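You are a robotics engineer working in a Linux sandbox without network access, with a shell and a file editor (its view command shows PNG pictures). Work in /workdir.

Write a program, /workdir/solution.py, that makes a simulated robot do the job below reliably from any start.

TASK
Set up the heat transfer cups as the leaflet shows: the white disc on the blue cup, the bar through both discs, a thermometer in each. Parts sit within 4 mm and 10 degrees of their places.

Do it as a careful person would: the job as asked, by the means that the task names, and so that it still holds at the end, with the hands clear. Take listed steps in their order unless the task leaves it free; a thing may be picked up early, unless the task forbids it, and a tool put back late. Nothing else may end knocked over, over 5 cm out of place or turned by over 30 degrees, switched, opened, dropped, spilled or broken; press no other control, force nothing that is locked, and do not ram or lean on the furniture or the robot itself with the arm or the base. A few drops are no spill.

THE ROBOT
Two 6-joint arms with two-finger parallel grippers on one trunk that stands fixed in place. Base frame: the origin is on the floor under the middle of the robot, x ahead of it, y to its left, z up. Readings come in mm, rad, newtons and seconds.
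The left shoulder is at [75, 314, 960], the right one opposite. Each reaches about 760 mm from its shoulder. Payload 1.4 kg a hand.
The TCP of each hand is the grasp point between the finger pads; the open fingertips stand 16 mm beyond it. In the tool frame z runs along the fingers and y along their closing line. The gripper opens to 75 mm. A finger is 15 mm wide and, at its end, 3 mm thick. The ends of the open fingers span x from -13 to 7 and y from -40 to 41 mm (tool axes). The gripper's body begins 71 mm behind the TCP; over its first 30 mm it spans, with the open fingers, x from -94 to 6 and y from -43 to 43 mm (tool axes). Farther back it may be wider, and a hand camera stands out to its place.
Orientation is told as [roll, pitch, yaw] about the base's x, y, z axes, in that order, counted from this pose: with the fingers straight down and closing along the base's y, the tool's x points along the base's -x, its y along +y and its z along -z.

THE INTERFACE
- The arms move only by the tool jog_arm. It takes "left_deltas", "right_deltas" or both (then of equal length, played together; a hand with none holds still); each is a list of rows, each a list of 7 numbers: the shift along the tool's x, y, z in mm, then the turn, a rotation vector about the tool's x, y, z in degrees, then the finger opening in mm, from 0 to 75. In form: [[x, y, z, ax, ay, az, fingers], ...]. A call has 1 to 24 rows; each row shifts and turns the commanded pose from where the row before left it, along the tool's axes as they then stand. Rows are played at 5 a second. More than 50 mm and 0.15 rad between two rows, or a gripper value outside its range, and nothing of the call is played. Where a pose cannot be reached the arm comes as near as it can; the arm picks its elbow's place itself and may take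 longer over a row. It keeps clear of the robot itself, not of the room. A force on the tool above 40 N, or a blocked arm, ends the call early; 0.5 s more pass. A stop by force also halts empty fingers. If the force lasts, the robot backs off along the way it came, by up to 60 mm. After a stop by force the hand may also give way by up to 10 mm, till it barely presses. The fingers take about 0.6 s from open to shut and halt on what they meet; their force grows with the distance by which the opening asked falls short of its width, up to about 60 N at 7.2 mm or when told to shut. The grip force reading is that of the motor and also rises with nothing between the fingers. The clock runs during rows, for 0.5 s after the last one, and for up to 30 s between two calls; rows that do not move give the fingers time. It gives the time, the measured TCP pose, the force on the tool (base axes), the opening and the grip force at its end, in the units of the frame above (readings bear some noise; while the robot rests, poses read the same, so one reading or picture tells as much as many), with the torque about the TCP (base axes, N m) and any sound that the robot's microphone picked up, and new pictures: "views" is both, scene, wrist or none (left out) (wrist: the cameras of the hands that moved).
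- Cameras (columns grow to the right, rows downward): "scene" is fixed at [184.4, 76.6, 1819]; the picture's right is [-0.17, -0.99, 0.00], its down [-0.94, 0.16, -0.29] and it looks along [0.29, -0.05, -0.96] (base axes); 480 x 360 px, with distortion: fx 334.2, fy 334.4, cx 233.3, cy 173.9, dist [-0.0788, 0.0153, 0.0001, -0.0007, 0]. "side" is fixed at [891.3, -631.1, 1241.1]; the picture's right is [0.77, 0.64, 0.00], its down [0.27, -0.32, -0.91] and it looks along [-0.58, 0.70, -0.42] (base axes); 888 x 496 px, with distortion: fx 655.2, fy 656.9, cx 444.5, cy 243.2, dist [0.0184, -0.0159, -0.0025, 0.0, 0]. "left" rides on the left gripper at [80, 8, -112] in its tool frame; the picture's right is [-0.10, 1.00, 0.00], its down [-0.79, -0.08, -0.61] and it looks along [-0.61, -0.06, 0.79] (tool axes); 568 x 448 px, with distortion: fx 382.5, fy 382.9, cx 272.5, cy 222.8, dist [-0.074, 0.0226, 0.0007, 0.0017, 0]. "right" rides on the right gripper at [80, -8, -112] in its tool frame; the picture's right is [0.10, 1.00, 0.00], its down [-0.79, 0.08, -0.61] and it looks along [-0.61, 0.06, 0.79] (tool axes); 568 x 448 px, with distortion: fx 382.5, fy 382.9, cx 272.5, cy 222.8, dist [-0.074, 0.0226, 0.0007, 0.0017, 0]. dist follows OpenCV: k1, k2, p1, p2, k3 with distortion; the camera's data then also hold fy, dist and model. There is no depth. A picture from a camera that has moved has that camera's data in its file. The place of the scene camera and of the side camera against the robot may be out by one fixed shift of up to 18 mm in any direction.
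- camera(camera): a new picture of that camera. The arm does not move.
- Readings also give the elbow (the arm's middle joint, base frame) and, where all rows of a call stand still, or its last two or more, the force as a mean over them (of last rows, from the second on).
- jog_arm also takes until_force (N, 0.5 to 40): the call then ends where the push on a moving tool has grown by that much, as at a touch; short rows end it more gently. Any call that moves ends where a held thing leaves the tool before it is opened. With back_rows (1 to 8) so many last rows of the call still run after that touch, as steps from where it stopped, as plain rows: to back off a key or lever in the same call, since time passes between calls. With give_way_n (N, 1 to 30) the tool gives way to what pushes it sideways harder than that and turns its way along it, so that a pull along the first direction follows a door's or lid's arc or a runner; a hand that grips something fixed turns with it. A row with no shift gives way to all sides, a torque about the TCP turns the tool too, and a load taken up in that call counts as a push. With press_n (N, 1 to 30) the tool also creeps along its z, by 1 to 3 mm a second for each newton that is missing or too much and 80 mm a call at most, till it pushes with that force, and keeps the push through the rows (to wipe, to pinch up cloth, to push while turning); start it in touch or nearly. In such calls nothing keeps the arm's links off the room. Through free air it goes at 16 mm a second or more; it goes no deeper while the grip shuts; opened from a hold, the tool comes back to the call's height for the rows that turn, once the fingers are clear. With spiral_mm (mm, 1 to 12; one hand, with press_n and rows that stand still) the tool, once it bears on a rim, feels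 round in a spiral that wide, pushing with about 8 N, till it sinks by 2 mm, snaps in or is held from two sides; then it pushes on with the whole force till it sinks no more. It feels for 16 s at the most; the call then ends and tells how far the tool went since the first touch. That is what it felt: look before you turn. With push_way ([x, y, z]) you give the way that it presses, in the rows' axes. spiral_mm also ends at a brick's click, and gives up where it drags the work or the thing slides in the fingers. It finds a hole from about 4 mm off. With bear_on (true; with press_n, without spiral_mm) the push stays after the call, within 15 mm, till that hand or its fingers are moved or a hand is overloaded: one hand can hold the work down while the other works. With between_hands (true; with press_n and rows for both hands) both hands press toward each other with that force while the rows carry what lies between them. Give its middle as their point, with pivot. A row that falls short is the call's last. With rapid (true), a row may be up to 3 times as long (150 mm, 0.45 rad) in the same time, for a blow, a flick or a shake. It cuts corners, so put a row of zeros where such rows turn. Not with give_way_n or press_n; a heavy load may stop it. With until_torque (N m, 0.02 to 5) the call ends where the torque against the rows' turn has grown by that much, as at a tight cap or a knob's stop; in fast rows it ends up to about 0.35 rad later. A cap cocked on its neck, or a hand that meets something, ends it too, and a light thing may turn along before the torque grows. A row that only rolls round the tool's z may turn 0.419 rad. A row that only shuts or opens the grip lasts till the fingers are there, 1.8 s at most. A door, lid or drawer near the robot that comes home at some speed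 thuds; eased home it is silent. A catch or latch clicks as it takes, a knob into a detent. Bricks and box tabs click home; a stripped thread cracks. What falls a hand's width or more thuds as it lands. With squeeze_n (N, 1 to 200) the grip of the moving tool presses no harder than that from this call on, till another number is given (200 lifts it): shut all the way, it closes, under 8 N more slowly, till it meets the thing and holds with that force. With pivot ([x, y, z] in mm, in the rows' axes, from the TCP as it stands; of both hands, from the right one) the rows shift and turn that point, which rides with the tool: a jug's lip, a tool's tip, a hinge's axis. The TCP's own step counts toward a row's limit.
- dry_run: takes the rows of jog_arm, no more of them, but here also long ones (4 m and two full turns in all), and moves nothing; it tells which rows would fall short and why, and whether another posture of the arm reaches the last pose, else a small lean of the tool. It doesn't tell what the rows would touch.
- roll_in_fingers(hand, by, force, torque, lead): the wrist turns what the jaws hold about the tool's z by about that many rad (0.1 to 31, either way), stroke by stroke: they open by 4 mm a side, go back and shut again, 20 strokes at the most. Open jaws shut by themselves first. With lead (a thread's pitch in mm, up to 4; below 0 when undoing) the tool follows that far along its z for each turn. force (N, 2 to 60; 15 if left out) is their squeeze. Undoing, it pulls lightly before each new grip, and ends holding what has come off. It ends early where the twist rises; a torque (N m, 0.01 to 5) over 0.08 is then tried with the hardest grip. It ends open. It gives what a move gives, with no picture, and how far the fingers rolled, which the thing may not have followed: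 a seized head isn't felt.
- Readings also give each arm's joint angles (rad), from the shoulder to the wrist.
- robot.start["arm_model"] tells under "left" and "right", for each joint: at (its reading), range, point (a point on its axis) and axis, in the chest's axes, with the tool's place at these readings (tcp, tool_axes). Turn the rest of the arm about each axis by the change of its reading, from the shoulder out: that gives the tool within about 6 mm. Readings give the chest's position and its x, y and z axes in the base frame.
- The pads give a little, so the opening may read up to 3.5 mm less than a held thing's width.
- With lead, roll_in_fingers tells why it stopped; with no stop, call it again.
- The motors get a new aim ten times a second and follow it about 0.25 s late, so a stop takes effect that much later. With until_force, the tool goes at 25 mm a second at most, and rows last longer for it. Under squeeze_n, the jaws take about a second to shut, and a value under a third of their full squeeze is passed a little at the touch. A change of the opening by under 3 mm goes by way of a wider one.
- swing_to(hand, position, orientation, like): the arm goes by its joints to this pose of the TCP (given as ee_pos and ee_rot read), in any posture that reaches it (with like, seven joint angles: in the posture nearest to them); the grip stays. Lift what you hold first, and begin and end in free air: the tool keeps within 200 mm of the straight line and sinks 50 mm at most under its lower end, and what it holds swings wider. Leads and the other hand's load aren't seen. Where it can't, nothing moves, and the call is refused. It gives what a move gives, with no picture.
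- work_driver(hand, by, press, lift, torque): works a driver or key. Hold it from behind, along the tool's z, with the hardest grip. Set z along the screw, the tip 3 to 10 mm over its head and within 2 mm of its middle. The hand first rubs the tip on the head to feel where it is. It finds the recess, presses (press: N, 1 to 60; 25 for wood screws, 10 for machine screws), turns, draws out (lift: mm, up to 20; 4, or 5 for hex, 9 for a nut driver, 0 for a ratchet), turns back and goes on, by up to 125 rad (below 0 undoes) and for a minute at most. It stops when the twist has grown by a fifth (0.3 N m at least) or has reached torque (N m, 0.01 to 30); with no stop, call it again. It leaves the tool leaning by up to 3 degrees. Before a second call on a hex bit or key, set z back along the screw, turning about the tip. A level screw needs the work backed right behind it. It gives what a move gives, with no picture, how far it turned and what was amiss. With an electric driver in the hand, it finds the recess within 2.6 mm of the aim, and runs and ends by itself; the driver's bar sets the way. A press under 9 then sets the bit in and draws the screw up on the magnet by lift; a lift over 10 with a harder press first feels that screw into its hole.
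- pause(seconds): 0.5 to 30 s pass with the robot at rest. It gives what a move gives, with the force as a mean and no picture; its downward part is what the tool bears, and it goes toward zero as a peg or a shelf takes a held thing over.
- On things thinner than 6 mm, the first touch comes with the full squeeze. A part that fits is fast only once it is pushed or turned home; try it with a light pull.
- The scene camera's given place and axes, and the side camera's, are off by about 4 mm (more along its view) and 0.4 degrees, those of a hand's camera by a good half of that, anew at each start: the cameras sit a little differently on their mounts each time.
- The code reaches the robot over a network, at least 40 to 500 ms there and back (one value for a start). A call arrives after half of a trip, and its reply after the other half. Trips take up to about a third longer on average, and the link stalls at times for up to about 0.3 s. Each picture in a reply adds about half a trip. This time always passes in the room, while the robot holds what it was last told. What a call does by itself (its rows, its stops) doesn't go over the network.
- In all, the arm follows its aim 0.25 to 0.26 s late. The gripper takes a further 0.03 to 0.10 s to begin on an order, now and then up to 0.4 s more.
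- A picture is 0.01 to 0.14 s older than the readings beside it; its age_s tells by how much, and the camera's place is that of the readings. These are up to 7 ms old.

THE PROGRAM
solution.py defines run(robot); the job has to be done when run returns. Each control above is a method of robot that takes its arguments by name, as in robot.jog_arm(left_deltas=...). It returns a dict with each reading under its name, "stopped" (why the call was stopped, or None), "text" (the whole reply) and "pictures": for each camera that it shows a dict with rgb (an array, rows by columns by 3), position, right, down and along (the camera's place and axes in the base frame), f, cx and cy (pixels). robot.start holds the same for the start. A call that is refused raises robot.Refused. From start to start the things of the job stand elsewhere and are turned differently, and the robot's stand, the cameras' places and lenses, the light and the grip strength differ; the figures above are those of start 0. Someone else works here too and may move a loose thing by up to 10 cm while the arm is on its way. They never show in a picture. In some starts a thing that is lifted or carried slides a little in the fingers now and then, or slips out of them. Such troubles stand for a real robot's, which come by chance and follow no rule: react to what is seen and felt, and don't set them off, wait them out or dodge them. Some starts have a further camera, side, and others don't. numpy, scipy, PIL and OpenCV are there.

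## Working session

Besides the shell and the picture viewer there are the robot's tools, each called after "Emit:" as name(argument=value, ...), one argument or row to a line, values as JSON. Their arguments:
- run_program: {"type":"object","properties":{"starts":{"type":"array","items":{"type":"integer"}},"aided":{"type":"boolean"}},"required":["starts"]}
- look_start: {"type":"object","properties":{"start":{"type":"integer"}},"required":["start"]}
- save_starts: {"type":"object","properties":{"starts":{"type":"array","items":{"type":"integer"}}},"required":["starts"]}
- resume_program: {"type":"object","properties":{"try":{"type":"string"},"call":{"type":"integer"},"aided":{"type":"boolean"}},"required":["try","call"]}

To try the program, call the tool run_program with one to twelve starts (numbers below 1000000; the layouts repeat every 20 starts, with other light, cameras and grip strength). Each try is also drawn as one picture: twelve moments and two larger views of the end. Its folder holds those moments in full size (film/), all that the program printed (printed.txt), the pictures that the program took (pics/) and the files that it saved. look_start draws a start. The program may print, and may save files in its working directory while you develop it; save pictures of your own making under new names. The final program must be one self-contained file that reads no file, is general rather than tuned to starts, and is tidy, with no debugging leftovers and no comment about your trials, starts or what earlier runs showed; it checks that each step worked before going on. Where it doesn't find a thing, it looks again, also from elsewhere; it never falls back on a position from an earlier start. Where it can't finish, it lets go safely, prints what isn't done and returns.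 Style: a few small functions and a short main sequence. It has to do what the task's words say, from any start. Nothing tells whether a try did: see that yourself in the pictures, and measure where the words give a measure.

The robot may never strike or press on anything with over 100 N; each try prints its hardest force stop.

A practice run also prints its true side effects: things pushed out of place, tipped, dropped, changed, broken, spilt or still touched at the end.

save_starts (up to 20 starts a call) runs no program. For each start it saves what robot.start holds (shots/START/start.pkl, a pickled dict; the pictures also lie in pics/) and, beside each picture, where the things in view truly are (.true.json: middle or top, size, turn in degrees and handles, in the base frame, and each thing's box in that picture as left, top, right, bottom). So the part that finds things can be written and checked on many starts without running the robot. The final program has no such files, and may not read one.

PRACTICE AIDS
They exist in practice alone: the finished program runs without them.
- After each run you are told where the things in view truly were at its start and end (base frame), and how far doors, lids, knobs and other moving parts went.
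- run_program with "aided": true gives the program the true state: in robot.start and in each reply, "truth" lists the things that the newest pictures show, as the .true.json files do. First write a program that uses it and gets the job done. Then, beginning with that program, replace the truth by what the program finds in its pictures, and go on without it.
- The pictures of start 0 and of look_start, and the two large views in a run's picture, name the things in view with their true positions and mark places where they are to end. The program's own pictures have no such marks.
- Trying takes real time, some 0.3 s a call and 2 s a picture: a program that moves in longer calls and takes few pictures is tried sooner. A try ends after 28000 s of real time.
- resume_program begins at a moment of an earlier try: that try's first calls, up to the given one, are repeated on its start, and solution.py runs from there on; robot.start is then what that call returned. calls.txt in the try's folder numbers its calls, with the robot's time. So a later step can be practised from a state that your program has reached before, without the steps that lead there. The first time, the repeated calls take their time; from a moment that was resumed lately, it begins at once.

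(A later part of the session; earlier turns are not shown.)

```bash
cd /workdir && ls && wc -l src/*.py && cat build.sh res.sh solution.py
```

```text
__pycache__
armv.py
bak
build.sh
calib.py
chk.py
core.py
dat.py
dbg.py
devrun.py
ed.py
ex.py
final.py
kin.py
model.py
mont.py
off.py
pics
plan1.py
plan2.py
plan3.py
res.sh
rl.py
runs
shots
sm.sh
solution.py
src
st1.py
st2.py
start0
t1.py
t10.py
t11.py
t12.py
t13.py
t14.py
t15.py
t16.py
t17.py
t18.py
t2.py
t3.out
t3.py
t4.py
t5.py
t6.py
t7.py
t8.py
t9.py
tr.py
v
  161 src/a_geom.py
  125 src/b_shapes.py
   37 src/c_parts.py
  135 src/d_vision.py
  296 src/e_world.py
  165 src/f_survey.py
   95 src/g_room.py
  125 src/h_arm.py
  266 src/i_look.py
  129 src/j_plan.py
  314 src/k_hands.py
   38 src/m_main.py
 1886 total
#!/bin/sh
cd /workdir; cat src/[a-y]_*.py > core.py; printf '\n\ndef dev(*a): pass\n' >> core.py
cat src/[a-y]_*.py | grep -v '^ *dev(' > final.py
#!/bin/sh
# res.sh RUN STEP [UNTIL]
cat > /workdir/solution.py <<F
import sys
sys.path.insert(0,'/workdir')
import devrun
def run(robot): devrun.run(robot,${1:+resume='/workdir/runs/$1/step$2.pkl',}until=${3:-99})
F
[ -n "$1" ] && grep "STEP $2" /workdir/runs/$1/log.txt; date
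import sys
sys.path.insert(0,'/workdir')
import devrun
def run(robot): devrun.run(robot,until=99)
```

```bash
cd /workdir && cat src/a_geom.py src/b_shapes.py src/c_parts.py
```

```text
"""Sets up the heat transfer cups as the leaflet shows, guided by the hand cameras."""
from itertools import chain

import cv2
import numpy as np
from scipy.linalg import block_diag
from scipy.spatial import ConvexHull
from scipy.spatial.transform import Rotation

X, Y, Z = np.eye(3)
DEG = np.pi / 180
TABLE = 740.0
SIDES = ("left", "right")


class Trouble(Exception):
    """A step did not work out."""


# ---------------------------------------------------------------- poses

def rot(vector):
    return Rotation.from_rotvec(vector).as_matrix()


def rotvec(matrix):
    return Rotation.from_matrix(matrix[..., :3, :3]).as_rotvec()


def pose(turn=np.eye(3), place=(0, 0, 0)):
    """4x4 pose(s) from rotation matrices and positions; both broadcast."""
    place = np.asarray(place, float)
    out = np.zeros(np.broadcast_shapes(turn.shape[:-2], place.shape[:-1]) + (4, 4))
    out[..., :3, :3], out[..., :3, 3], out[..., 3, 3] = turn, place, 1
    return out


def about(axis, angle):
    angle = np.asarray(angle, float)
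    return rot(angle.reshape(-1, 1) * axis).reshape(angle.shape + (3, 3))


def upright(x, y, z, yaw=0.0):
    return pose(about(Z, yaw), np.stack(np.broadcast_arrays(x, y, z), -1))


def shifted(frame, shift):
    return pose(place=shift) @ frame


def inv(frame):
    return np.linalg.inv(frame)


def apply(frame, points):
    return points @ np.swapaxes(frame[..., :3, :3], -1, -2) + frame[..., None, :3, 3]


def unit(vector):
    return vector / np.maximum(np.linalg.norm(vector, axis=-1, keepdims=True), 1e-9)


def wrap(angle):
    return (angle + np.pi) % (2 * np.pi) - np.pi


def yaw_of(frame):
    return np.arctan2(frame[1, 0], frame[0, 0])


def tilt_of(frame):
    return np.arccos(np.clip(frame[2, 2], -1, 1))


def twisted(frame, twist):
    return frame @ pose(rot(twist[3:]), twist[:3])


def adjoint(frame):
    """Carries a twist (shift, turn) given in the frame into the frame's parent."""
    turn, lever = frame[:3, :3], np.cross(frame[:3, 3], frame[:3, :3].T).T
    return np.block([[turn, lever], [np.zeros((3, 3)), turn]])


def between(start, end, count):
    """Evenly spaced poses after start, up to end."""
    shares = np.arange(1, count + 1)[:, None] / count
    return pose(start[:3, :3] @ rot(shares * rotvec(inv(start) @ end)), start[:3, 3] + shares * (end - start)[:3, 3])


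def spread(shift, turn):
    """Standard deviations of a twist from mm and degrees, each one number or three."""
    return np.r_[np.ones(3) * shift, np.ones(3) * turn * DEG]


def standing(shift, turn):
    """The doubt about a thing that rests on the table."""
    return spread((shift, shift, 0.3), (0.1, 0.1, turn))


# ---------------------------------------------------------------- the arms

BASES = {"left": np.array([60.0, 300, 960]), "right": np.array([60.0, -300, 960])}
LIMITS = np.array([[-2.5, 2.5], [-1.536, 2.059], [0.28, 3.054], [-1.536, 1.536],
                   [-1.536, 1.536], [-2.059, 2.059]])
SHOULDER, UPPER, FORE, WRIST, PALM = 20.0, 264.0, np.array([245.0, 0, 60]), 74.0, np.array([44.0, 0, 166.3])
FINGERS_DOWN = np.diag([-1.0, 1, -1])


def links(side, q):
    """Poses of the six joints' links and of the tool."""
    q = np.moveaxis(np.asarray(q), -1, 0)
    steps = [pose(about(Z, q[0]), BASES[side]), pose(about(Y, q[1]), SHOULDER * X),
             pose(about(Y, q[2] - np.pi / 2), UPPER * Z), pose(about(Y, q[3]), FORE),
             pose(about(Z, q[4]), WRIST * X), pose(about(Y, np.pi / 2) @ about(Z, q[5])), pose(place=PALM)]
    for i in range(1, 7):
        steps[i] = steps[i - 1] @ steps[i]
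    return steps


def forward(side, q):
    return links(side, q)[-1]


def joint_twists(side, q):
    """The base-frame twist that each joint causes, as columns."""
    return np.array([adjoint(link)[:, axis] for link, axis in zip(links(side, q), (5, 4, 4, 4, 5, 5))]).T


def inverse(side, tool):
    """Joint angles for tool pose(s); NaN where the arm is too short."""
    x, y, z = (tool[..., :3, i] for i in range(3))
    wrist = tool[..., :3, 3] - PALM[0] * x - PALM[2] * z - BASES[side]
    heading = np.arctan2(wrist[..., 1], wrist[..., 0])
    c, s = np.cos(heading), np.sin(heading)
    dip = wrap(np.arctan2(-z[..., 2], z[..., 0] * c + z[..., 1] * s) - np.pi / 2) + np.pi / 2
    out = np.hypot(wrist[..., 0], wrist[..., 1]) - SHOULDER - WRIST * np.cos(dip)
    up, fore = wrist[..., 2] + WRIST * np.sin(dip), np.linalg.norm(FORE)
    cosine = (out ** 2 + up ** 2 - UPPER ** 2 - fore ** 2) / (2 * UPPER * fore)
    bend = np.where(cosine < 1, np.arccos(np.clip(cosine, -1, 1)), np.nan)
    shoulder = np.arctan2(out, up) - np.arctan2(fore * np.sin(bend), UPPER + fore * np.cos(bend))
    elbow = bend + np.arctan2(FORE[2], FORE[0])
    under = -np.stack([np.sin(dip) * c, np.sin(dip) * s, np.cos(dip)], -1)
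    swing = np.arcsin(np.clip(z[..., 1] * c - z[..., 0] * s, -1, 1))
    roll = np.arctan2(-(under * y).sum(-1), (under * x).sum(-1))
    return np.stack([heading, shoulder, elbow, dip + np.pi / 2 - shoulder - elbow, swing, roll], -1)


def read_joints(reply, side):
    turn = Rotation.from_euler("xyz", reply[side + "_ee_rot"]).as_matrix()
    return inverse(side, pose(turn @ FINGERS_DOWN, reply[side + "_ee_pos"]))


def slack(q):
    """How far the joints are from their nearest limit (negative when out of reach)."""
    return np.nan_to_num(np.minimum(q - LIMITS[:, 0], LIMITS[:, 1] - q), nan=-1.0).min(-1)


def hand_turn(yaw, pitch, roll=0.0):
    """The tool's axes: from fingers down, leaning forward by pitch and sideways by roll."""
    return about(Z, yaw) @ about(X, roll) @ about(Y, -np.asarray(pitch)) @ FINGERS_DOWN


# ---------------------------------------------------------------- shapes

# How an edge looks from outside to inside: weights of brightness and of red minus blue.
ANY, LIGHT, DARK, WOOD, BLUE = (0, 0), (1, 0), (-1, 0), (0, 1), (0, -1)
FACETS = 18


def convex(corners):
    """Face planes (n, d) of a convex solid, repeated to a common number."""
    planes = np.unique(ConvexHull(corners).equations.round(5), axis=0)
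    return np.resize(planes, (FACETS, 4))


def edge_rows(points, along, inward, look):
    return np.hstack([np.broadcast_to(a, (len(points), n))
                      for a, n in ((points, 3), (along, 3), (inward, 3), (look, 2))])


def moved_edges(frame, edges):
    return np.hstack([apply(frame, edges[:, :3]), edges[:, 3:6] @ frame[:3, :3].T, edges[:, 6:9] @ frame[:3, :3].T, edges[:, 9:]])


def line(start, end, step):
    count = max(2, int(np.linalg.norm(end - start) / step))
    return start + np.outer((np.arange(count) + 0.5) / count, end - start)


def circle(axis, radius, step):
    """Unit vectors all round an axis."""
    angle = np.linspace(0, 2 * np.pi, max(12, int(2 * np.pi * radius / step)), endpoint=False)
    first = unit(np.cross(axis, Y))
    return np.outer(np.cos(angle), first) + np.outer(np.sin(angle), np.cross(axis, first))


def corner_edges(points, cap, wall, eye, looks):
    """Edges where a cap and a wall meet; looks: of the cap's outline, the wall's and the crease."""
    sight = eye - points
    cap, wall = np.broadcast_to(cap, points.shape), np.broadcast_to(wall, points.shape)
    sees_cap, sees_wall = (sight * cap).sum(1) > 0, (sight * wall).sum(1) > 0
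    cases = (sees_cap & ~sees_wall, -wall), (sees_wall & ~sees_cap, -cap), (sees_cap & sees_wall, -wall)
    return [edge_rows(points, np.cross(cap, wall), inward, look)[seen]
            for (seen, inward), look in zip(cases, looks) if look is not None]


class Tube:
    """A solid cylinder from start to end; caps: the looks of its two rims, which are rounded by bevel."""

    def __init__(self, start, end, radius, look=None, caps=((), ()), bevel=0.0):
        self.start, self.end, self.radius = np.array(start, float), np.array(end, float), radius
        self.axis, self.look, self.caps, self.bevel = unit(self.end - self.start), look, caps, bevel
        rim = (radius - bevel) * circle(self.axis, 16.5, 2 * np.pi)
        self.corners = np.vstack([self.start + rim, self.end + rim])

    def edges(self, eye, step):
        radial, rows = circle(self.axis, self.radius, step), []
        for centre, cap, looks in zip((self.start, self.end), (-self.axis, self.axis), self.caps):
            rows += corner_edges(centre + self.radius * radial - self.bevel * (radial + cap), cap, radial, eye, looks)
        away = eye - self.start - self.axis * ((eye - self.start) @ self.axis)
        graze = np.arccos(min(1.0, self.radius / np.linalg.norm(away)))
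        for sign in (1, -1) if self.look is not None else ():
            out = rot(sign * graze * self.axis) @ unit(away)
            rows.append(edge_rows(line(self.start, self.end, step) + self.radius * out, self.axis, -out, self.look))
        return rows


class Box:
    """A solid box between two corners; caps: its ends that have edges; crease: the look of the top against the walls."""

    def __init__(self, low, high, look=None, crease=None, caps=(Z, -Z)):
        self.centre, self.half = np.add(low, high) / 2, np.subtract(high, low) / 2
        self.look, self.crease, self.caps = look, crease, caps
        self.corners = self.centre + self.half * (2 * np.indices((2, 2, 2)).reshape(3, -1)[::-1].T - 1)

    def edges(self, eye, step):
        rows = []
        for cap, wall in [(c, w) for c in self.caps for w in (X, -X, Y, -Y)] + [(c, w) for c in (X, -X) for w in (Y, -Y)]:
            middle, half = self.centre + self.half * (cap + wall), self.half * np.cross(cap, wall)
            looks = self.look, self.look, self.crease if cap[2] > 0 else None
            rows += corner_edges(line(middle - half, middle + half, step), cap, wall, eye, looks)
        return rows


class Mouth:
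    """A round (size: radius) or oblong (size: half sides) opening in a top face, with a chamfer."""
    corners = None

    def __init__(self, centre, size, chamfer, look=DARK):
        self.centre, self.size, self.chamfer, self.look = np.array(centre, float), size, chamfer, look

    def edges(self, eye, step):
        if eye[2] < self.centre[2] + 0.25 * np.linalg.norm(eye - self.centre):
            return []
        if np.isscalar(self.size):
            outs = circle(Z, self.size, step / 2 if self.size < 10 else step)
            points = self.centre + self.size * outs
        else:
            half = np.r_[self.size, 0]
            sides = [(line(-half * along, half * along, step / 2) + half * out, out) for out, along in ((X, Y), (-X, Y), (Y, X), (-Y, X))]
            points, outs = self.centre + np.vstack([p for p, _ in sides]), np.vstack([0 * p + out for p, out in sides])
        seeming = np.minimum(((eye - points) * outs).sum(1, keepdims=True) / (eye - points)[:, 2:], 1)
        return [edge_rows(points + self.chamfer * seeming * outs, np.cross(Z, outs), -outs, self.look)]


class Placed:
    """A shape under an affine map."""

    def __init__(self, shape, matrix):
        self.shape, self.matrix, self.corners = shape, matrix, apply(matrix, shape.corners)

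    def edges(self, eye, step):
        return [moved_edges(self.matrix, rows) for rows in self.shape.edges(apply(inv(self.matrix), eye[None])[0], step)]


class Sheet:
    """A leaning sheet with these four corners; the room beneath it counts as solid."""

    def __init__(self, outline, look):
        self.outline, self.look = np.array(outline, float), look
        self.corners = np.vstack([self.outline, self.outline * (1, 1, 0)])

    def edges(self, eye, step):
        return [edge_rows(line(start, end, step), unit(end - start), unit(self.outline.mean(0) - (start + end) / 2), self.look)
                for start, end in zip(self.outline, np.roll(self.outline, 1, axis=0))]


# ---------------------------------------------------------------- the kit, each thing from the middle of its foot

WELLS = np.array([(-55, 0, 24), (55, 0, 24)])
SLOT, HOLE = np.array([9, 0, 19]), np.array([-10, 0, 19])
LEG, BLOCK_HOLE, RACK_FLOOR, CUP_FLOOR = 46, 32, 8, 82.6


def disc_shape(look, crease):
    return [Tube(7.85 * Z, 19 * Z, 28.9, look, ((None, look), (look, None, crease)), 0.15),
            Tube(1.3 * Z, 7.85 * Z, 19.7, None, ((None, ANY), ())), Mouth(SLOT, (3.2, 8.75), 0.7), Mouth(HOLE, 3.8, 0.7)]


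def bar_shape():
    bend = Box((18.5, -8, -3.5), (23.5, 8, 3.5), ANY, caps=())
    side = [Box((LEG - 2.5, -8, 0), (LEG + 2.5, 8, 97.7), ANY, caps=(-Z,))]
    side += [Placed(bend, pose(about(Y, -angle * DEG), (LEG - 21, 0, 97.7))) for angle in (10, 30, 50)]
    wrapping = Tube(-30 * X, 30 * X, 13.3, ANY, ((ANY, ANY), (ANY, ANY)), 0.8)
    return ([Placed(piece, upright(0, 0, 0, yaw)) for piece in side for yaw in (0, np.pi)]
            + [Placed(wrapping, pose(np.diag([1, 1, 0.74]), 118.7 * Z))])


SHAPES = {
    "holder": [Box((-110, -48.15, 2.7), (110, 48.15, 24), WOOD, LIGHT)] + [Mouth(well, 30.75, 2) for well in WELLS],
    "sleeve": [Tube(0 * Z, 60 * Z, 30.05, ANY, ((None, ANY), (ANY, None, LIGHT))), Mouth(60 * Z, 25.6, 0)],
    "white cup": [Tube(0 * Z, 75 * Z, 24.6, LIGHT, ((None, LIGHT), (ANY, None, ANY)), 0.15), Mouth(75 * Z, 21.1, 0.8)],
    "blue cup": [Tube(0 * Z, 75 * Z, 24.6, BLUE, ((None, BLUE), (BLUE,)), 0.15), Mouth(75 * Z, 22.2, 0, WOOD)],
    "white disc": disc_shape(LIGHT, LIGHT),
    "black disc": disc_shape(DARK, None),
    "bar": bar_shape(),
    "thermometer": [Tube(10 * Z, 199 * Z, 3.65, ANY, ((), (ANY, ANY))), Tube(0 * Z, 10 * Z, 2.5, WOOD, ((WOOD, WOOD), ())),
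                    Tube(151 * Z, 161 * Z, 7.3, DARK, ((DARK, DARK), (DARK, DARK)))],
    "stand": [Box((-62, -28, 0), (62, 28, 29.6), WOOD, LIGHT)],
    "block": [Box((-28, -55, 0), (28, 55, 44.7), WOOD, LIGHT)],
    "leaflet": [Sheet([(-210, -96, 2), (210, -96, 2), (210, 94, 265), (-210, 94, 265)], LIGHT)],
}
```

```bash
cd /workdir && cat src/d_vision.py src/e_world.py
```

```text
def solids_of(parts):
    return np.array([convex(part.corners) for part in parts if part.corners is not None])


def moved_solids(frame, solids):
    return solids @ inv(frame)


FINGER = np.array([(x, y, z) for x, thick, z in ((9, 4, 17), (-13, 4, 17), (11, 27, -56), (11, 27, -71), (-94, 12, -56), (-94, 12, -71))
                   for y in (-1, thick)], float)
FINGER_SOLIDS = [convex(FINGER * (1, sign, 1)) for sign in (1, -1)]
PALM_SOLIDS = solids_of([Box((-96, -52, -101), (10, 52, -62)), Tube((-44, 0, -200), (-44, 0, -100), 34)])


def hand_solids(opening):
    fingers = [moved_solids(pose(place=sign * opening / 2 * Y), solid) for sign, solid in zip((1, -1), FINGER_SOLIDS)]
    return np.concatenate([fingers, PALM_SOLIDS])


def hidden(points, eyes, solids):
    """Which points lie in or behind one of the solids, seen from the eye or eyes."""
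    points, eyes = np.broadcast_arrays(points, eyes)
    ends, starts = (np.c_[a.reshape(-1, 3), np.ones(a.size // 3)].T for a in (points, eyes))
    out = np.zeros(ends.shape[1], bool)
    for solid in solids + (0, 0, 0, 0.6):
        near, far = solid @ starts, solid @ ends
        maybe = ~((near > 0) & (far > 0)).any(0)
        if maybe.any():
            near, slope = near[:, maybe], (far - near)[:, maybe] + 1e-9
            out[maybe] |= np.where(slope < 0, -near / slope, 0).max(0) < np.where(slope > 0, -near / slope, 1).min(0).clip(max=1)
    return out.reshape(points.shape[:-1])


# ---------------------------------------------------------------- pictures

PAD = 200


def camera_pose(data):
    axes = np.array([data["right"], data["down"], data["along"]]).T
    return pose(Rotation.from_matrix(axes).as_matrix(), data["position"])


class Picture:
    """One camera picture with its lens and its brightness and colour gradients."""

    def __init__(self, data, camera):
        self.rgb, self.camera = np.asarray(data["rgb"], np.float32), camera
        self.size = np.array(self.rgb.shape[1::-1])
        self.focal = np.array([data["f"], data.get("fy", data["f"])])
        self.centre = np.array([data["cx"], data["cy"]])
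        self.dist = np.array(data.get("dist", np.zeros(5)))
        smooth = cv2.GaussianBlur(self.rgb, (0, 0), 0.9)
        tone = smooth / np.median(smooth, axis=(0, 1)) * np.median(smooth)
        layers = smooth.mean(2), 0.6 * (tone[..., 0] - tone[..., 2])
        self.slopes = np.dstack([cv2.Sobel(a, cv2.CV_32F, 1 - k, k) / 8 for a in layers for k in (0, 1)])
        self.noise = 0.6 + 1.5 * np.median(np.linalg.norm(self.slopes, axis=2))
        self.covered = np.zeros(self.size[::-1], bool)
        self.maps = {}

    def project(self, points):
        """Pixels of points given in the camera's frame."""
        x, y = np.moveaxis(np.clip(points[..., :2] / np.maximum(points[..., 2:], 1), -1.3, 1.3), -1, 0)
        k1, k2, p1, p2, k3 = self.dist
        r2 = x * x + y * y
        gain = 1 + r2 * (k1 + r2 * (k2 + r2 * k3)) + 2 * p1 * y + 2 * p2 * x
        return np.stack([x * gain + p2 * r2, y * gain + p1 * r2], -1) * self.focal + self.centre

    def inside(self, pixels, border=3):
        return ((pixels > border) & (pixels < self.size - 1 - border)).all(-1)

    def outline(self, edges):
        """Pixels and inward normals of edges given in the camera's frame."""
        pixels = self.project(edges[:, :3])
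        along, inward = (self.project(edges[:, :3] + 0.1 * edges[:, k:k + 3]) - pixels for k in (3, 6))
        normals = unit(along[:, ::-1] * (1, -1))
        return pixels, normals * np.sign((normals * inward).sum(1, keepdims=True) + 1e-12)

    def cover(self, solids):
        """Notes the pixels that are filled by these solids."""
        rows, columns = np.mgrid[2:self.size[1]:4, 2:self.size[0]:4]
        rays = (np.c_[columns.ravel(), rows.ravel()] - self.centre) / self.focal
        rays *= 1 - self.dist[0] * (rays ** 2).sum(1, keepdims=True)
        view = self.camera.pose()
        mask = hidden(apply(view, 2000 * np.c_[rays, np.ones(len(rays))]), view[:3, 3], solids).reshape(rows.shape)
        self.covered |= cv2.resize(mask.astype(np.uint8), tuple(self.size), interpolation=cv2.INTER_NEAREST) > 0

    def colours(self, points):
        """The colours at those of these points that are in view."""
        pixels = self.project(apply(inv(self.camera.pose()), points))
        columns, rows = np.round(pixels[self.inside(pixels)]).astype(int).T
        return self.rgb[rows, columns][~self.covered[rows, columns]]

    def response(self, slopes, normals, looks):
        """Edge strength across the normals, and its merit from 0 to 1."""
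        across = slopes[..., ::2] * normals[..., :1] + slopes[..., 1::2] * normals[..., 1:]
        power, signed = slopes[..., ::2] ** 2 + slopes[..., 1::2] ** 2, looks.any(-1)
        strength = np.where(signed, (across * looks).sum(-1), np.linalg.norm(across, axis=-1))
        power = np.where(signed, (power * looks ** 2).sum(-1), power.sum(-1))
        return strength, (strength.clip(0) ** 2 / (power + 1e-6)) ** 3 * power / (power + self.noise ** 2)

    def trace(self, pixels, normals, looks, reach):
        """For each point, the offset along its normal to the likeliest edge, and that edge's merit."""
        steps = np.arange(-reach - 0.5, reach + 0.6, 0.5)
        spots = pixels[:, None] + steps[:, None] * normals[:, None]
        tangents = normals[:, None, ::-1] * (1, -1)
        slopes = sum(cv2.remap(self.slopes, (spots + t * tangents).astype(np.float32), None, cv2.INTER_CUBIC)
                     for t in (-1.5, 0, 1.5)) / 3
        strength, merit = self.response(slopes, normals[:, None], looks[:, None])
        before, here, after = strength[:, :-2], strength[:, 1:-1], strength[:, 2:]
        offsets = steps[1:-1] + (0.25 * (before - after) / np.minimum(before - 2 * here + after, -1e-6)).clip(-0.5, 0.5)
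        merit = np.where((here >= before) & (here > after), merit[:, 1:-1], 0)
        liking = merit * np.abs(here) ** 0.3 * np.exp(-(steps[1:-1] / reach) ** 2)
        best = np.arange(len(pixels)), liking.argmax(1)
        return offsets[best], merit[best]

    def merit_map(self, look, sector):
        """Half-size map of nearby edges with this look and direction, with a wide neutral border."""
        if (look, sector) not in self.maps:
            normal = np.array([np.cos(sector * np.pi / 8), np.sin(sector * np.pi / 8)], np.float32)
            merit = self.response(self.slopes[::2, ::2], normal, np.array(look, np.float32))[1]
            merit = cv2.GaussianBlur(cv2.dilate(merit, np.ones((2, 2))), (0, 0), 0.9)
            merit -= 0.7 * cv2.blur(merit, (15, 15))
            merit[self.covered[::2, ::2]] = 0.15
            self.maps[look, sector] = np.pad(merit, PAD, constant_values=0.15)
        return self.maps[look, sector]

    def shift_scores(self, pixels, normals, looks, reach):
        """The outline's mean merit for every shift of up to twice reach pixels, in steps of two."""
        sectors = np.round(np.arctan2(normals[:, 1], normals[:, 0]) * 8 / np.pi).astype(int) % 16
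        cells = np.clip(np.round(pixels / 2 + 0.5), reach - PAD, self.size // 2 + PAD - reach - 1).astype(int) + PAD
        return sum(self.merit_map(tuple(look), sector)[y - reach:y + reach + 1, x - reach:x + reach + 1]
                   for (x, y), sector, look in zip(cells, sectors, looks)) / len(cells)


# ---------------------------------------------------------------- the estimate

class Frame:
    """A pose relative to a parent frame; its six unknown corrections are part of one Kalman state."""

    def __init__(self, world, parent, local, sigma, kind=None):
        self.parent, self.local, self.kind = parent, local, kind
        self.span = slice(len(world.cov), len(world.cov) + 6)
        world.cov = np.pad(world.cov, (0, 6))
        world.frames.append(self)
        world.loosen(self, sigma)

    def pose(self, state=None):
        local = self.local if state is None else twisted(self.local, state[self.span])
        return local if self.parent is None else self.parent.pose(state) @ local

    def twists(self, state):
        """How the frame's base-frame twist depends on the state."""
        out = np.zeros((6, len(state))) if self.parent is None else self.parent.twists(state)
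        out[:, self.span] = adjoint(self.pose(state))
        return out

    def correct(self, state):
        self.local = twisted(self.local, state[self.span])

    def solids(self, state=None):
        return moved_solids(self.pose(state), SOLIDS[self.kind])

    def root(self):
        return self.parent.root() if self.parent is not None and self.parent.kind else self

    def point(self, local=(0, 0, 0)):
        return apply(self.pose(), np.array([local], float))[0]


class Hand(Frame):
    """A hand; in place of a local pose it has the offsets of its arm's joint readings."""

    def __init__(self, world, side, sigma):
        super().__init__(world, None, np.zeros(6), sigma)
        self.side, self.joints, self.opening = side, np.zeros(6), 75.0

    @property
    def offsets(self):
        return self.local

    def angles(self, state=None):
        return self.joints + self.offsets + (0 if state is None else state[self.span])

    def pose(self, state=None):
        return forward(self.side, self.angles(state))

    def twists(self, state):
        out = np.zeros((6, len(state)))
        out[:, self.span] = joint_twists(self.side, self.angles(state))
        return out

    def correct(self, state):
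        self.local = self.local + state[self.span]

    def solids(self, state=None):
        return arm_solids(self.side, self.angles(state), self.opening)


SOLIDS = {kind: solids_of(parts) for kind, parts in SHAPES.items()}
MIDDLES = {kind: parts[0].corners.mean(0) * Z for kind, parts in SHAPES.items()}
HEIGHTS = {kind: max(part.corners[:, 2].max() for part in parts if part.corners is not None) for kind, parts in SHAPES.items()}
WOODEN = ("holder", "stand", "block")
PIXEL_NOISE = 0.8


def level_axes(kind, place):
    """The base's axes at the middle of a thing with this pose, in its own frame."""
    return pose(place[:3, :3].T, MIDDLES[kind])


def split_like(rows, parts):
    return np.split(rows, np.cumsum([len(part) for part in parts])[:-1])


class Match:
    """The edges of some things fitted to a picture; each thing may stray a little from the state, as models are not exact."""

    def __init__(self, world, picture, things, state=None):
        self.world, self.picture, self.things = world, picture, list(things)
        self.state = np.zeros(len(world.cov)) if state is None else state
        self.strays, self.surprise = np.zeros((len(things), 6)), 0.0
        self.scores, self.counts = np.zeros((2, len(things)))
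        self.relate()
        self.leeway = block_diag(*map(self.stray_doubt, self.things, self.relatives))

    def relate(self):
        camera, places = self.picture.camera, [thing.pose(self.state) for thing in self.things]
        view, twists = inv(camera.pose(self.state)), camera.twists(self.state)
        self.relatives = [twisted(view @ place, stray) for place, stray in zip(places, self.strays)]
        self.link = np.vstack([adjoint(inv(place)) @ (thing.twists(self.state) - twists) for thing, place in zip(self.things, places)])

    def stray_doubt(self, thing, relative):
        """Distance shows less well than bearing; least of all how a thin tube leans toward the camera of its own hand."""
        middle = MIDDLES[thing.kind]
        root = np.c_[adjoint(pose(place=middle)) * spread(0.15, 0.25), np.r_[0.004 * (inv(relative)[:3, 3] - middle), 0, 0, 0]]
        if thing.kind == "thermometer" and thing.parent is not None and thing.parent is self.picture.camera.parent:
            root = np.c_[root, adjoint(inv(thing.local))[:, 4] * 6 * DEG]
        return root @ root.T

    def prior(self):
        return self.link @ self.world.cov @ self.link.T + self.leeway

    def visible_edges(self, spacing=4.0, past_hand=False):
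        """For each thing, the edges that the camera can see, in the thing's frame."""
        hand, edges = self.picture.camera.parent, []
        solids = [self.world.solids([hand, *self.things], self.state) @ self.picture.camera.pose(self.state)]
        if hand is not None and not past_hand:
            solids.append(hand_solids(hand.opening) @ self.picture.camera.local)
        for thing, relative in zip(self.things, self.relatives):
            eye = inv(relative)[:3, 3]
            step = spacing * np.linalg.norm(eye - MIDDLES[thing.kind]) / self.picture.focal[0]
            edges.append(np.vstack([rows for part in SHAPES[thing.kind] for rows in part.edges(eye, step)]))
            solids.append(moved_solids(relative, SOLIDS[thing.kind]))
        points = np.vstack([apply(relative, rows[:, :3]) for relative, rows in zip(self.relatives, edges)])
        shown = (points[:, 2] > 30) & self.picture.inside(self.picture.project(points), -60 if past_hand else 3)
        shown[shown] = ~hidden(points[shown], np.zeros(3), np.concatenate(solids))
        return [rows[keep] for rows, keep in zip(edges, split_like(shown, edges))]

    def outline(self, edges, twists=None):
        relatives = self.relatives if twists is None else map(twisted, self.relatives, twists.reshape(-1, 6))
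        return self.picture.outline(np.vstack([moved_edges(relative, rows) for relative, rows in zip(relatives, edges)]))

    def sensitivity(self, edges, pixels, normals):
        """Pixels moved along the normals for each part of each thing's twist."""
        moves = [self.outline(edges, np.tile(0.1 * axis, len(edges)))[0] - pixels for axis in np.eye(6)[:3]]
        rates = 10 * np.stack([(move * normals).sum(1) for move in moves], 1)
        rates = np.hstack([rates, np.cross(np.vstack(edges)[:, :3], rates)])
        return block_diag(*split_like(rates, edges))

    def swelling(self, edges):
        """Pixels by which the edges may lie off because a glass tube seems thinner or thicker than it is."""
        return np.vstack([(thing.kind == "thermometer") * np.abs(rows[:, 5:6]) * np.c_[np.ones(len(rows)), rows[:, 2] / 100 - 1]
                          for thing, rows in zip(self.things, edges)])

    def solve(self, edges, pixels, normals, offsets, weights, scale):
        """One robust Gauss-Newton step against the prior."""
        rates, swelling, prior = self.sensitivity(edges, pixels, normals), self.swelling(edges), self.prior()
        wanted, misses = offsets + rates @ (self.link @ self.state + self.strays.ravel()), offsets
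        for _ in range(4):
            trust = weights / (1 + (misses / scale) ** 2) ** 2
            swollen = np.linalg.solve(swelling.T * trust @ swelling + np.eye(2), swelling.T * trust)
            weighted = rates.T * trust - rates.T * trust @ swelling @ swollen
            self.information = weighted @ rates
            pull = np.linalg.solve(np.eye(len(prior)) + self.information @ prior, weighted @ wanted)
            misses = wanted - rates @ prior @ pull
            misses -= swelling @ (swollen @ misses)
        self.state, self.strays = self.world.cov @ self.link.T @ pull, (self.leeway @ pull).reshape(-1, 6)
        self.surprise = pull @ prior @ pull
        self.relate()

    def refine(self, reaches=(5, 4, 3, 2, 2)):
        for reach in reaches:
            edges = self.visible_edges()
            self.counts, self.scores = np.array([len(rows) for rows in edges]), np.zeros(len(edges))
            if self.counts.sum() < 12:
                break
            pixels, normals = self.outline(edges)
            offsets, merit = self.picture.trace(pixels, normals, np.vstack(edges)[:, 9:], reach)
            self.scores = np.array([part.sum() for part in split_like(merit / (1 + (offsets / 1.2) ** 4), edges)])
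            dev("fit", self, edges, pixels, normals, offsets, merit)
            self.solve(edges, pixels, normals, offsets, merit / PIXEL_NOISE ** 2, 0.6 * reach)
        return self

    def guesses(self, rng):
        """The best few fits among poses drawn from the prior and shifted over the picture."""
        edges = self.visible_edges(6.0, past_hand=True)
        count = sum(map(len, edges))
        if count < 8:
            return []
        edges = [rows[::count // 130 + 1] for rows in edges]
        draws = rng.multivariate_normal(np.zeros(len(self.link)), self.prior(), 40, method="eigh") * np.r_[0, np.full(39, 1.3)][:, None]
        outlines = [self.outline(edges, draw) for draw in draws]
        middles = np.array([pixels.mean(0) for pixels, _ in outlines])
        if np.std([pixels for pixels, _ in outlines], axis=0).max() < 1.8:
            return []
        scatter = np.cov((middles - middles[0]).T) + 9 * np.eye(2)
        reach = int(np.clip(1.5 * np.sqrt(scatter.diagonal().max()), 4, PAD / 2 - 1))
        grid = 2.0 * np.moveaxis(np.mgrid[-reach:reach + 1, -reach:reach + 1][::-1], 0, -1)
        penalty = 0.01 * ((grid @ inv(scatter)) * grid).sum(-1)
        scores = np.array([self.picture.shift_scores(pixels - middle + middles[0], normals, np.vstack(edges)[:, 9:], reach)
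                           for (pixels, normals), middle in zip(outlines, middles)]) - penalty
        found = []
        for _ in range(4):
            best, row, column = np.unravel_index(scores.argmax(), scores.shape)
            scores[:, max(row - 2, 0):row + 3, max(column - 2, 0):column + 3] = -1
            target = outlines[best][0] - middles[best] + middles[0] + grid[row, column]
            guess = Match(self.world, self.picture, self.things)
            for _ in range(2):
                pixels, normals = guess.outline(edges)
                guess.solve(edges, pixels, normals, ((target - pixels) * normals).sum(1), 0.3, 1e4)
            found.append(guess.refine())
        return found

    def worth(self):
        return self.scores.sum() / (self.counts.sum() + 15) - 0.004 * self.surprise / len(self.things) ** 0.5

    def evidence(self):
        """Like worth, but it also counts how many edges are explained."""
        return self.scores.sum() - 0.35 * self.counts.sum() - 0.5 * self.surprise

    def seen(self):
        """The things that fit, if the whole does."""
        fits = self.scores > 4.3 + self.counts * [0.52 if thing.kind in WOODEN else 0.36 for thing in self.things]
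        return [thing for thing, fit in zip(self.things, fits) if fit and self.worth() > 0.33 and self.counts.sum() > 25]


class World:
    """Where hands, cameras and things are, with one covariance for all of them."""

    def __init__(self):
        self.frames, self.cov = [], np.zeros((0, 0))
        self.rng = np.random.default_rng(0)

    def solids(self, but=(), state=None):
        frames = [frame for frame in self.frames if (frame.kind or isinstance(frame, Hand)) and frame not in but]
        return np.concatenate([STAND_SOLIDS] + [frame.solids(state) for frame in frames])

    def loosen(self, frame, sigma, axes=np.eye(4)):
        """Adds doubt to a frame's pose; sigma holds in the given axes of that frame."""
        root = adjoint(axes) * sigma
        self.cov[frame.span, frame.span] += root @ root.T

    def settle(self, frame, parent, place, sigma, axes=np.eye(4)):
        """Gives a frame a new parent and pose and forgets what was known of it."""
        frame.parent, frame.local = parent, place if parent is None else inv(parent.pose()) @ place
        self.cov[frame.span], self.cov[:, frame.span] = 0, 0
        self.loosen(frame, sigma, axes)

    def turn(self, frame, angle):
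        """Turns a frame about its own z."""
        change = upright(0, 0, 0, angle)
        frame.local = frame.local @ change
        self.cov[frame.span] = adjoint(inv(change)) @ self.cov[frame.span]
        self.cov[:, frame.span] = self.cov[:, frame.span] @ adjoint(inv(change)).T

    def doubt(self, frame, other, point):
        """How unsure it is where a frame lies sideways against another, at a point of the other."""
        state = np.zeros(len(self.cov))
        link = adjoint(pose(place=-other.point(point)))[:2] @ (frame.twists(state) - other.twists(state))
        return np.sqrt(np.linalg.eigvalsh(link @ self.cov @ link.T).max())

    def memory(self):
        return self.cov.copy(), [frame.local for frame in self.frames]

    def recall(self, memory):
        self.cov = memory[0].copy()
        for frame, local in zip(self.frames, memory[1]):
            frame.local = local

    def family(self, root):
        return [frame for frame in self.frames if frame.kind and frame.root() is root]

    def search(self, picture, things):
        start = Match(self, picture, things)
        return max(start.guesses(self.rng) + [start.refine()], key=Match.worth)

    def best_match(self, picture, things):
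        """Fits things where they are expected or, if that is clearly better, as slid in the fingers or over the table."""
        match, cov, root = self.search(picture, things), self.cov.copy(), things[0]
        if root.root() is root and match.counts.sum() > 40 and (match.worth() < 0.55 or match.surprise > 20):
            if root.parent:
                self.loosen(root, spread((5, 0.5, 5), (1, 10, 5)), inv(root.local))
            else:
                self.loosen(root, standing(20, 10), level_axes(root.kind, root.pose()))
            other = self.search(picture, things)
            if other.seen() and other.worth() > max(0.45, match.worth() + 0.08):
                dev("slid", root.kind, round(match.worth(), 2), round(other.worth(), 2), other.state[root.span] / spread(1, 1))
                return other
            self.cov = cov
        return match

    def accept(self, match):
        cross = self.cov @ match.link.T
        gain = np.linalg.solve(np.eye(len(match.link)) + match.information @ match.prior(), match.information)
        self.cov = self.cov - cross @ gain @ cross.T
        self.cov = (self.cov + self.cov.T) / 2
        for frame in self.frames:
            frame.correct(match.state)
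        dev("match", match)

    def see(self, picture, things):
        """Fits things to a picture as one group, then those that are left over singly; gives those that fit."""
        match = self.best_match(picture, things)
        seen = match.seen()
        dev("miss" if not seen else "hit", match)
        if seen:
            self.accept(match if seen == things else Match(self, picture, seen, match.state).refine((2, 2)))
        return seen + [thing for thing in things if len(things) > 1 and thing not in seen and self.see(picture, [thing])]
```

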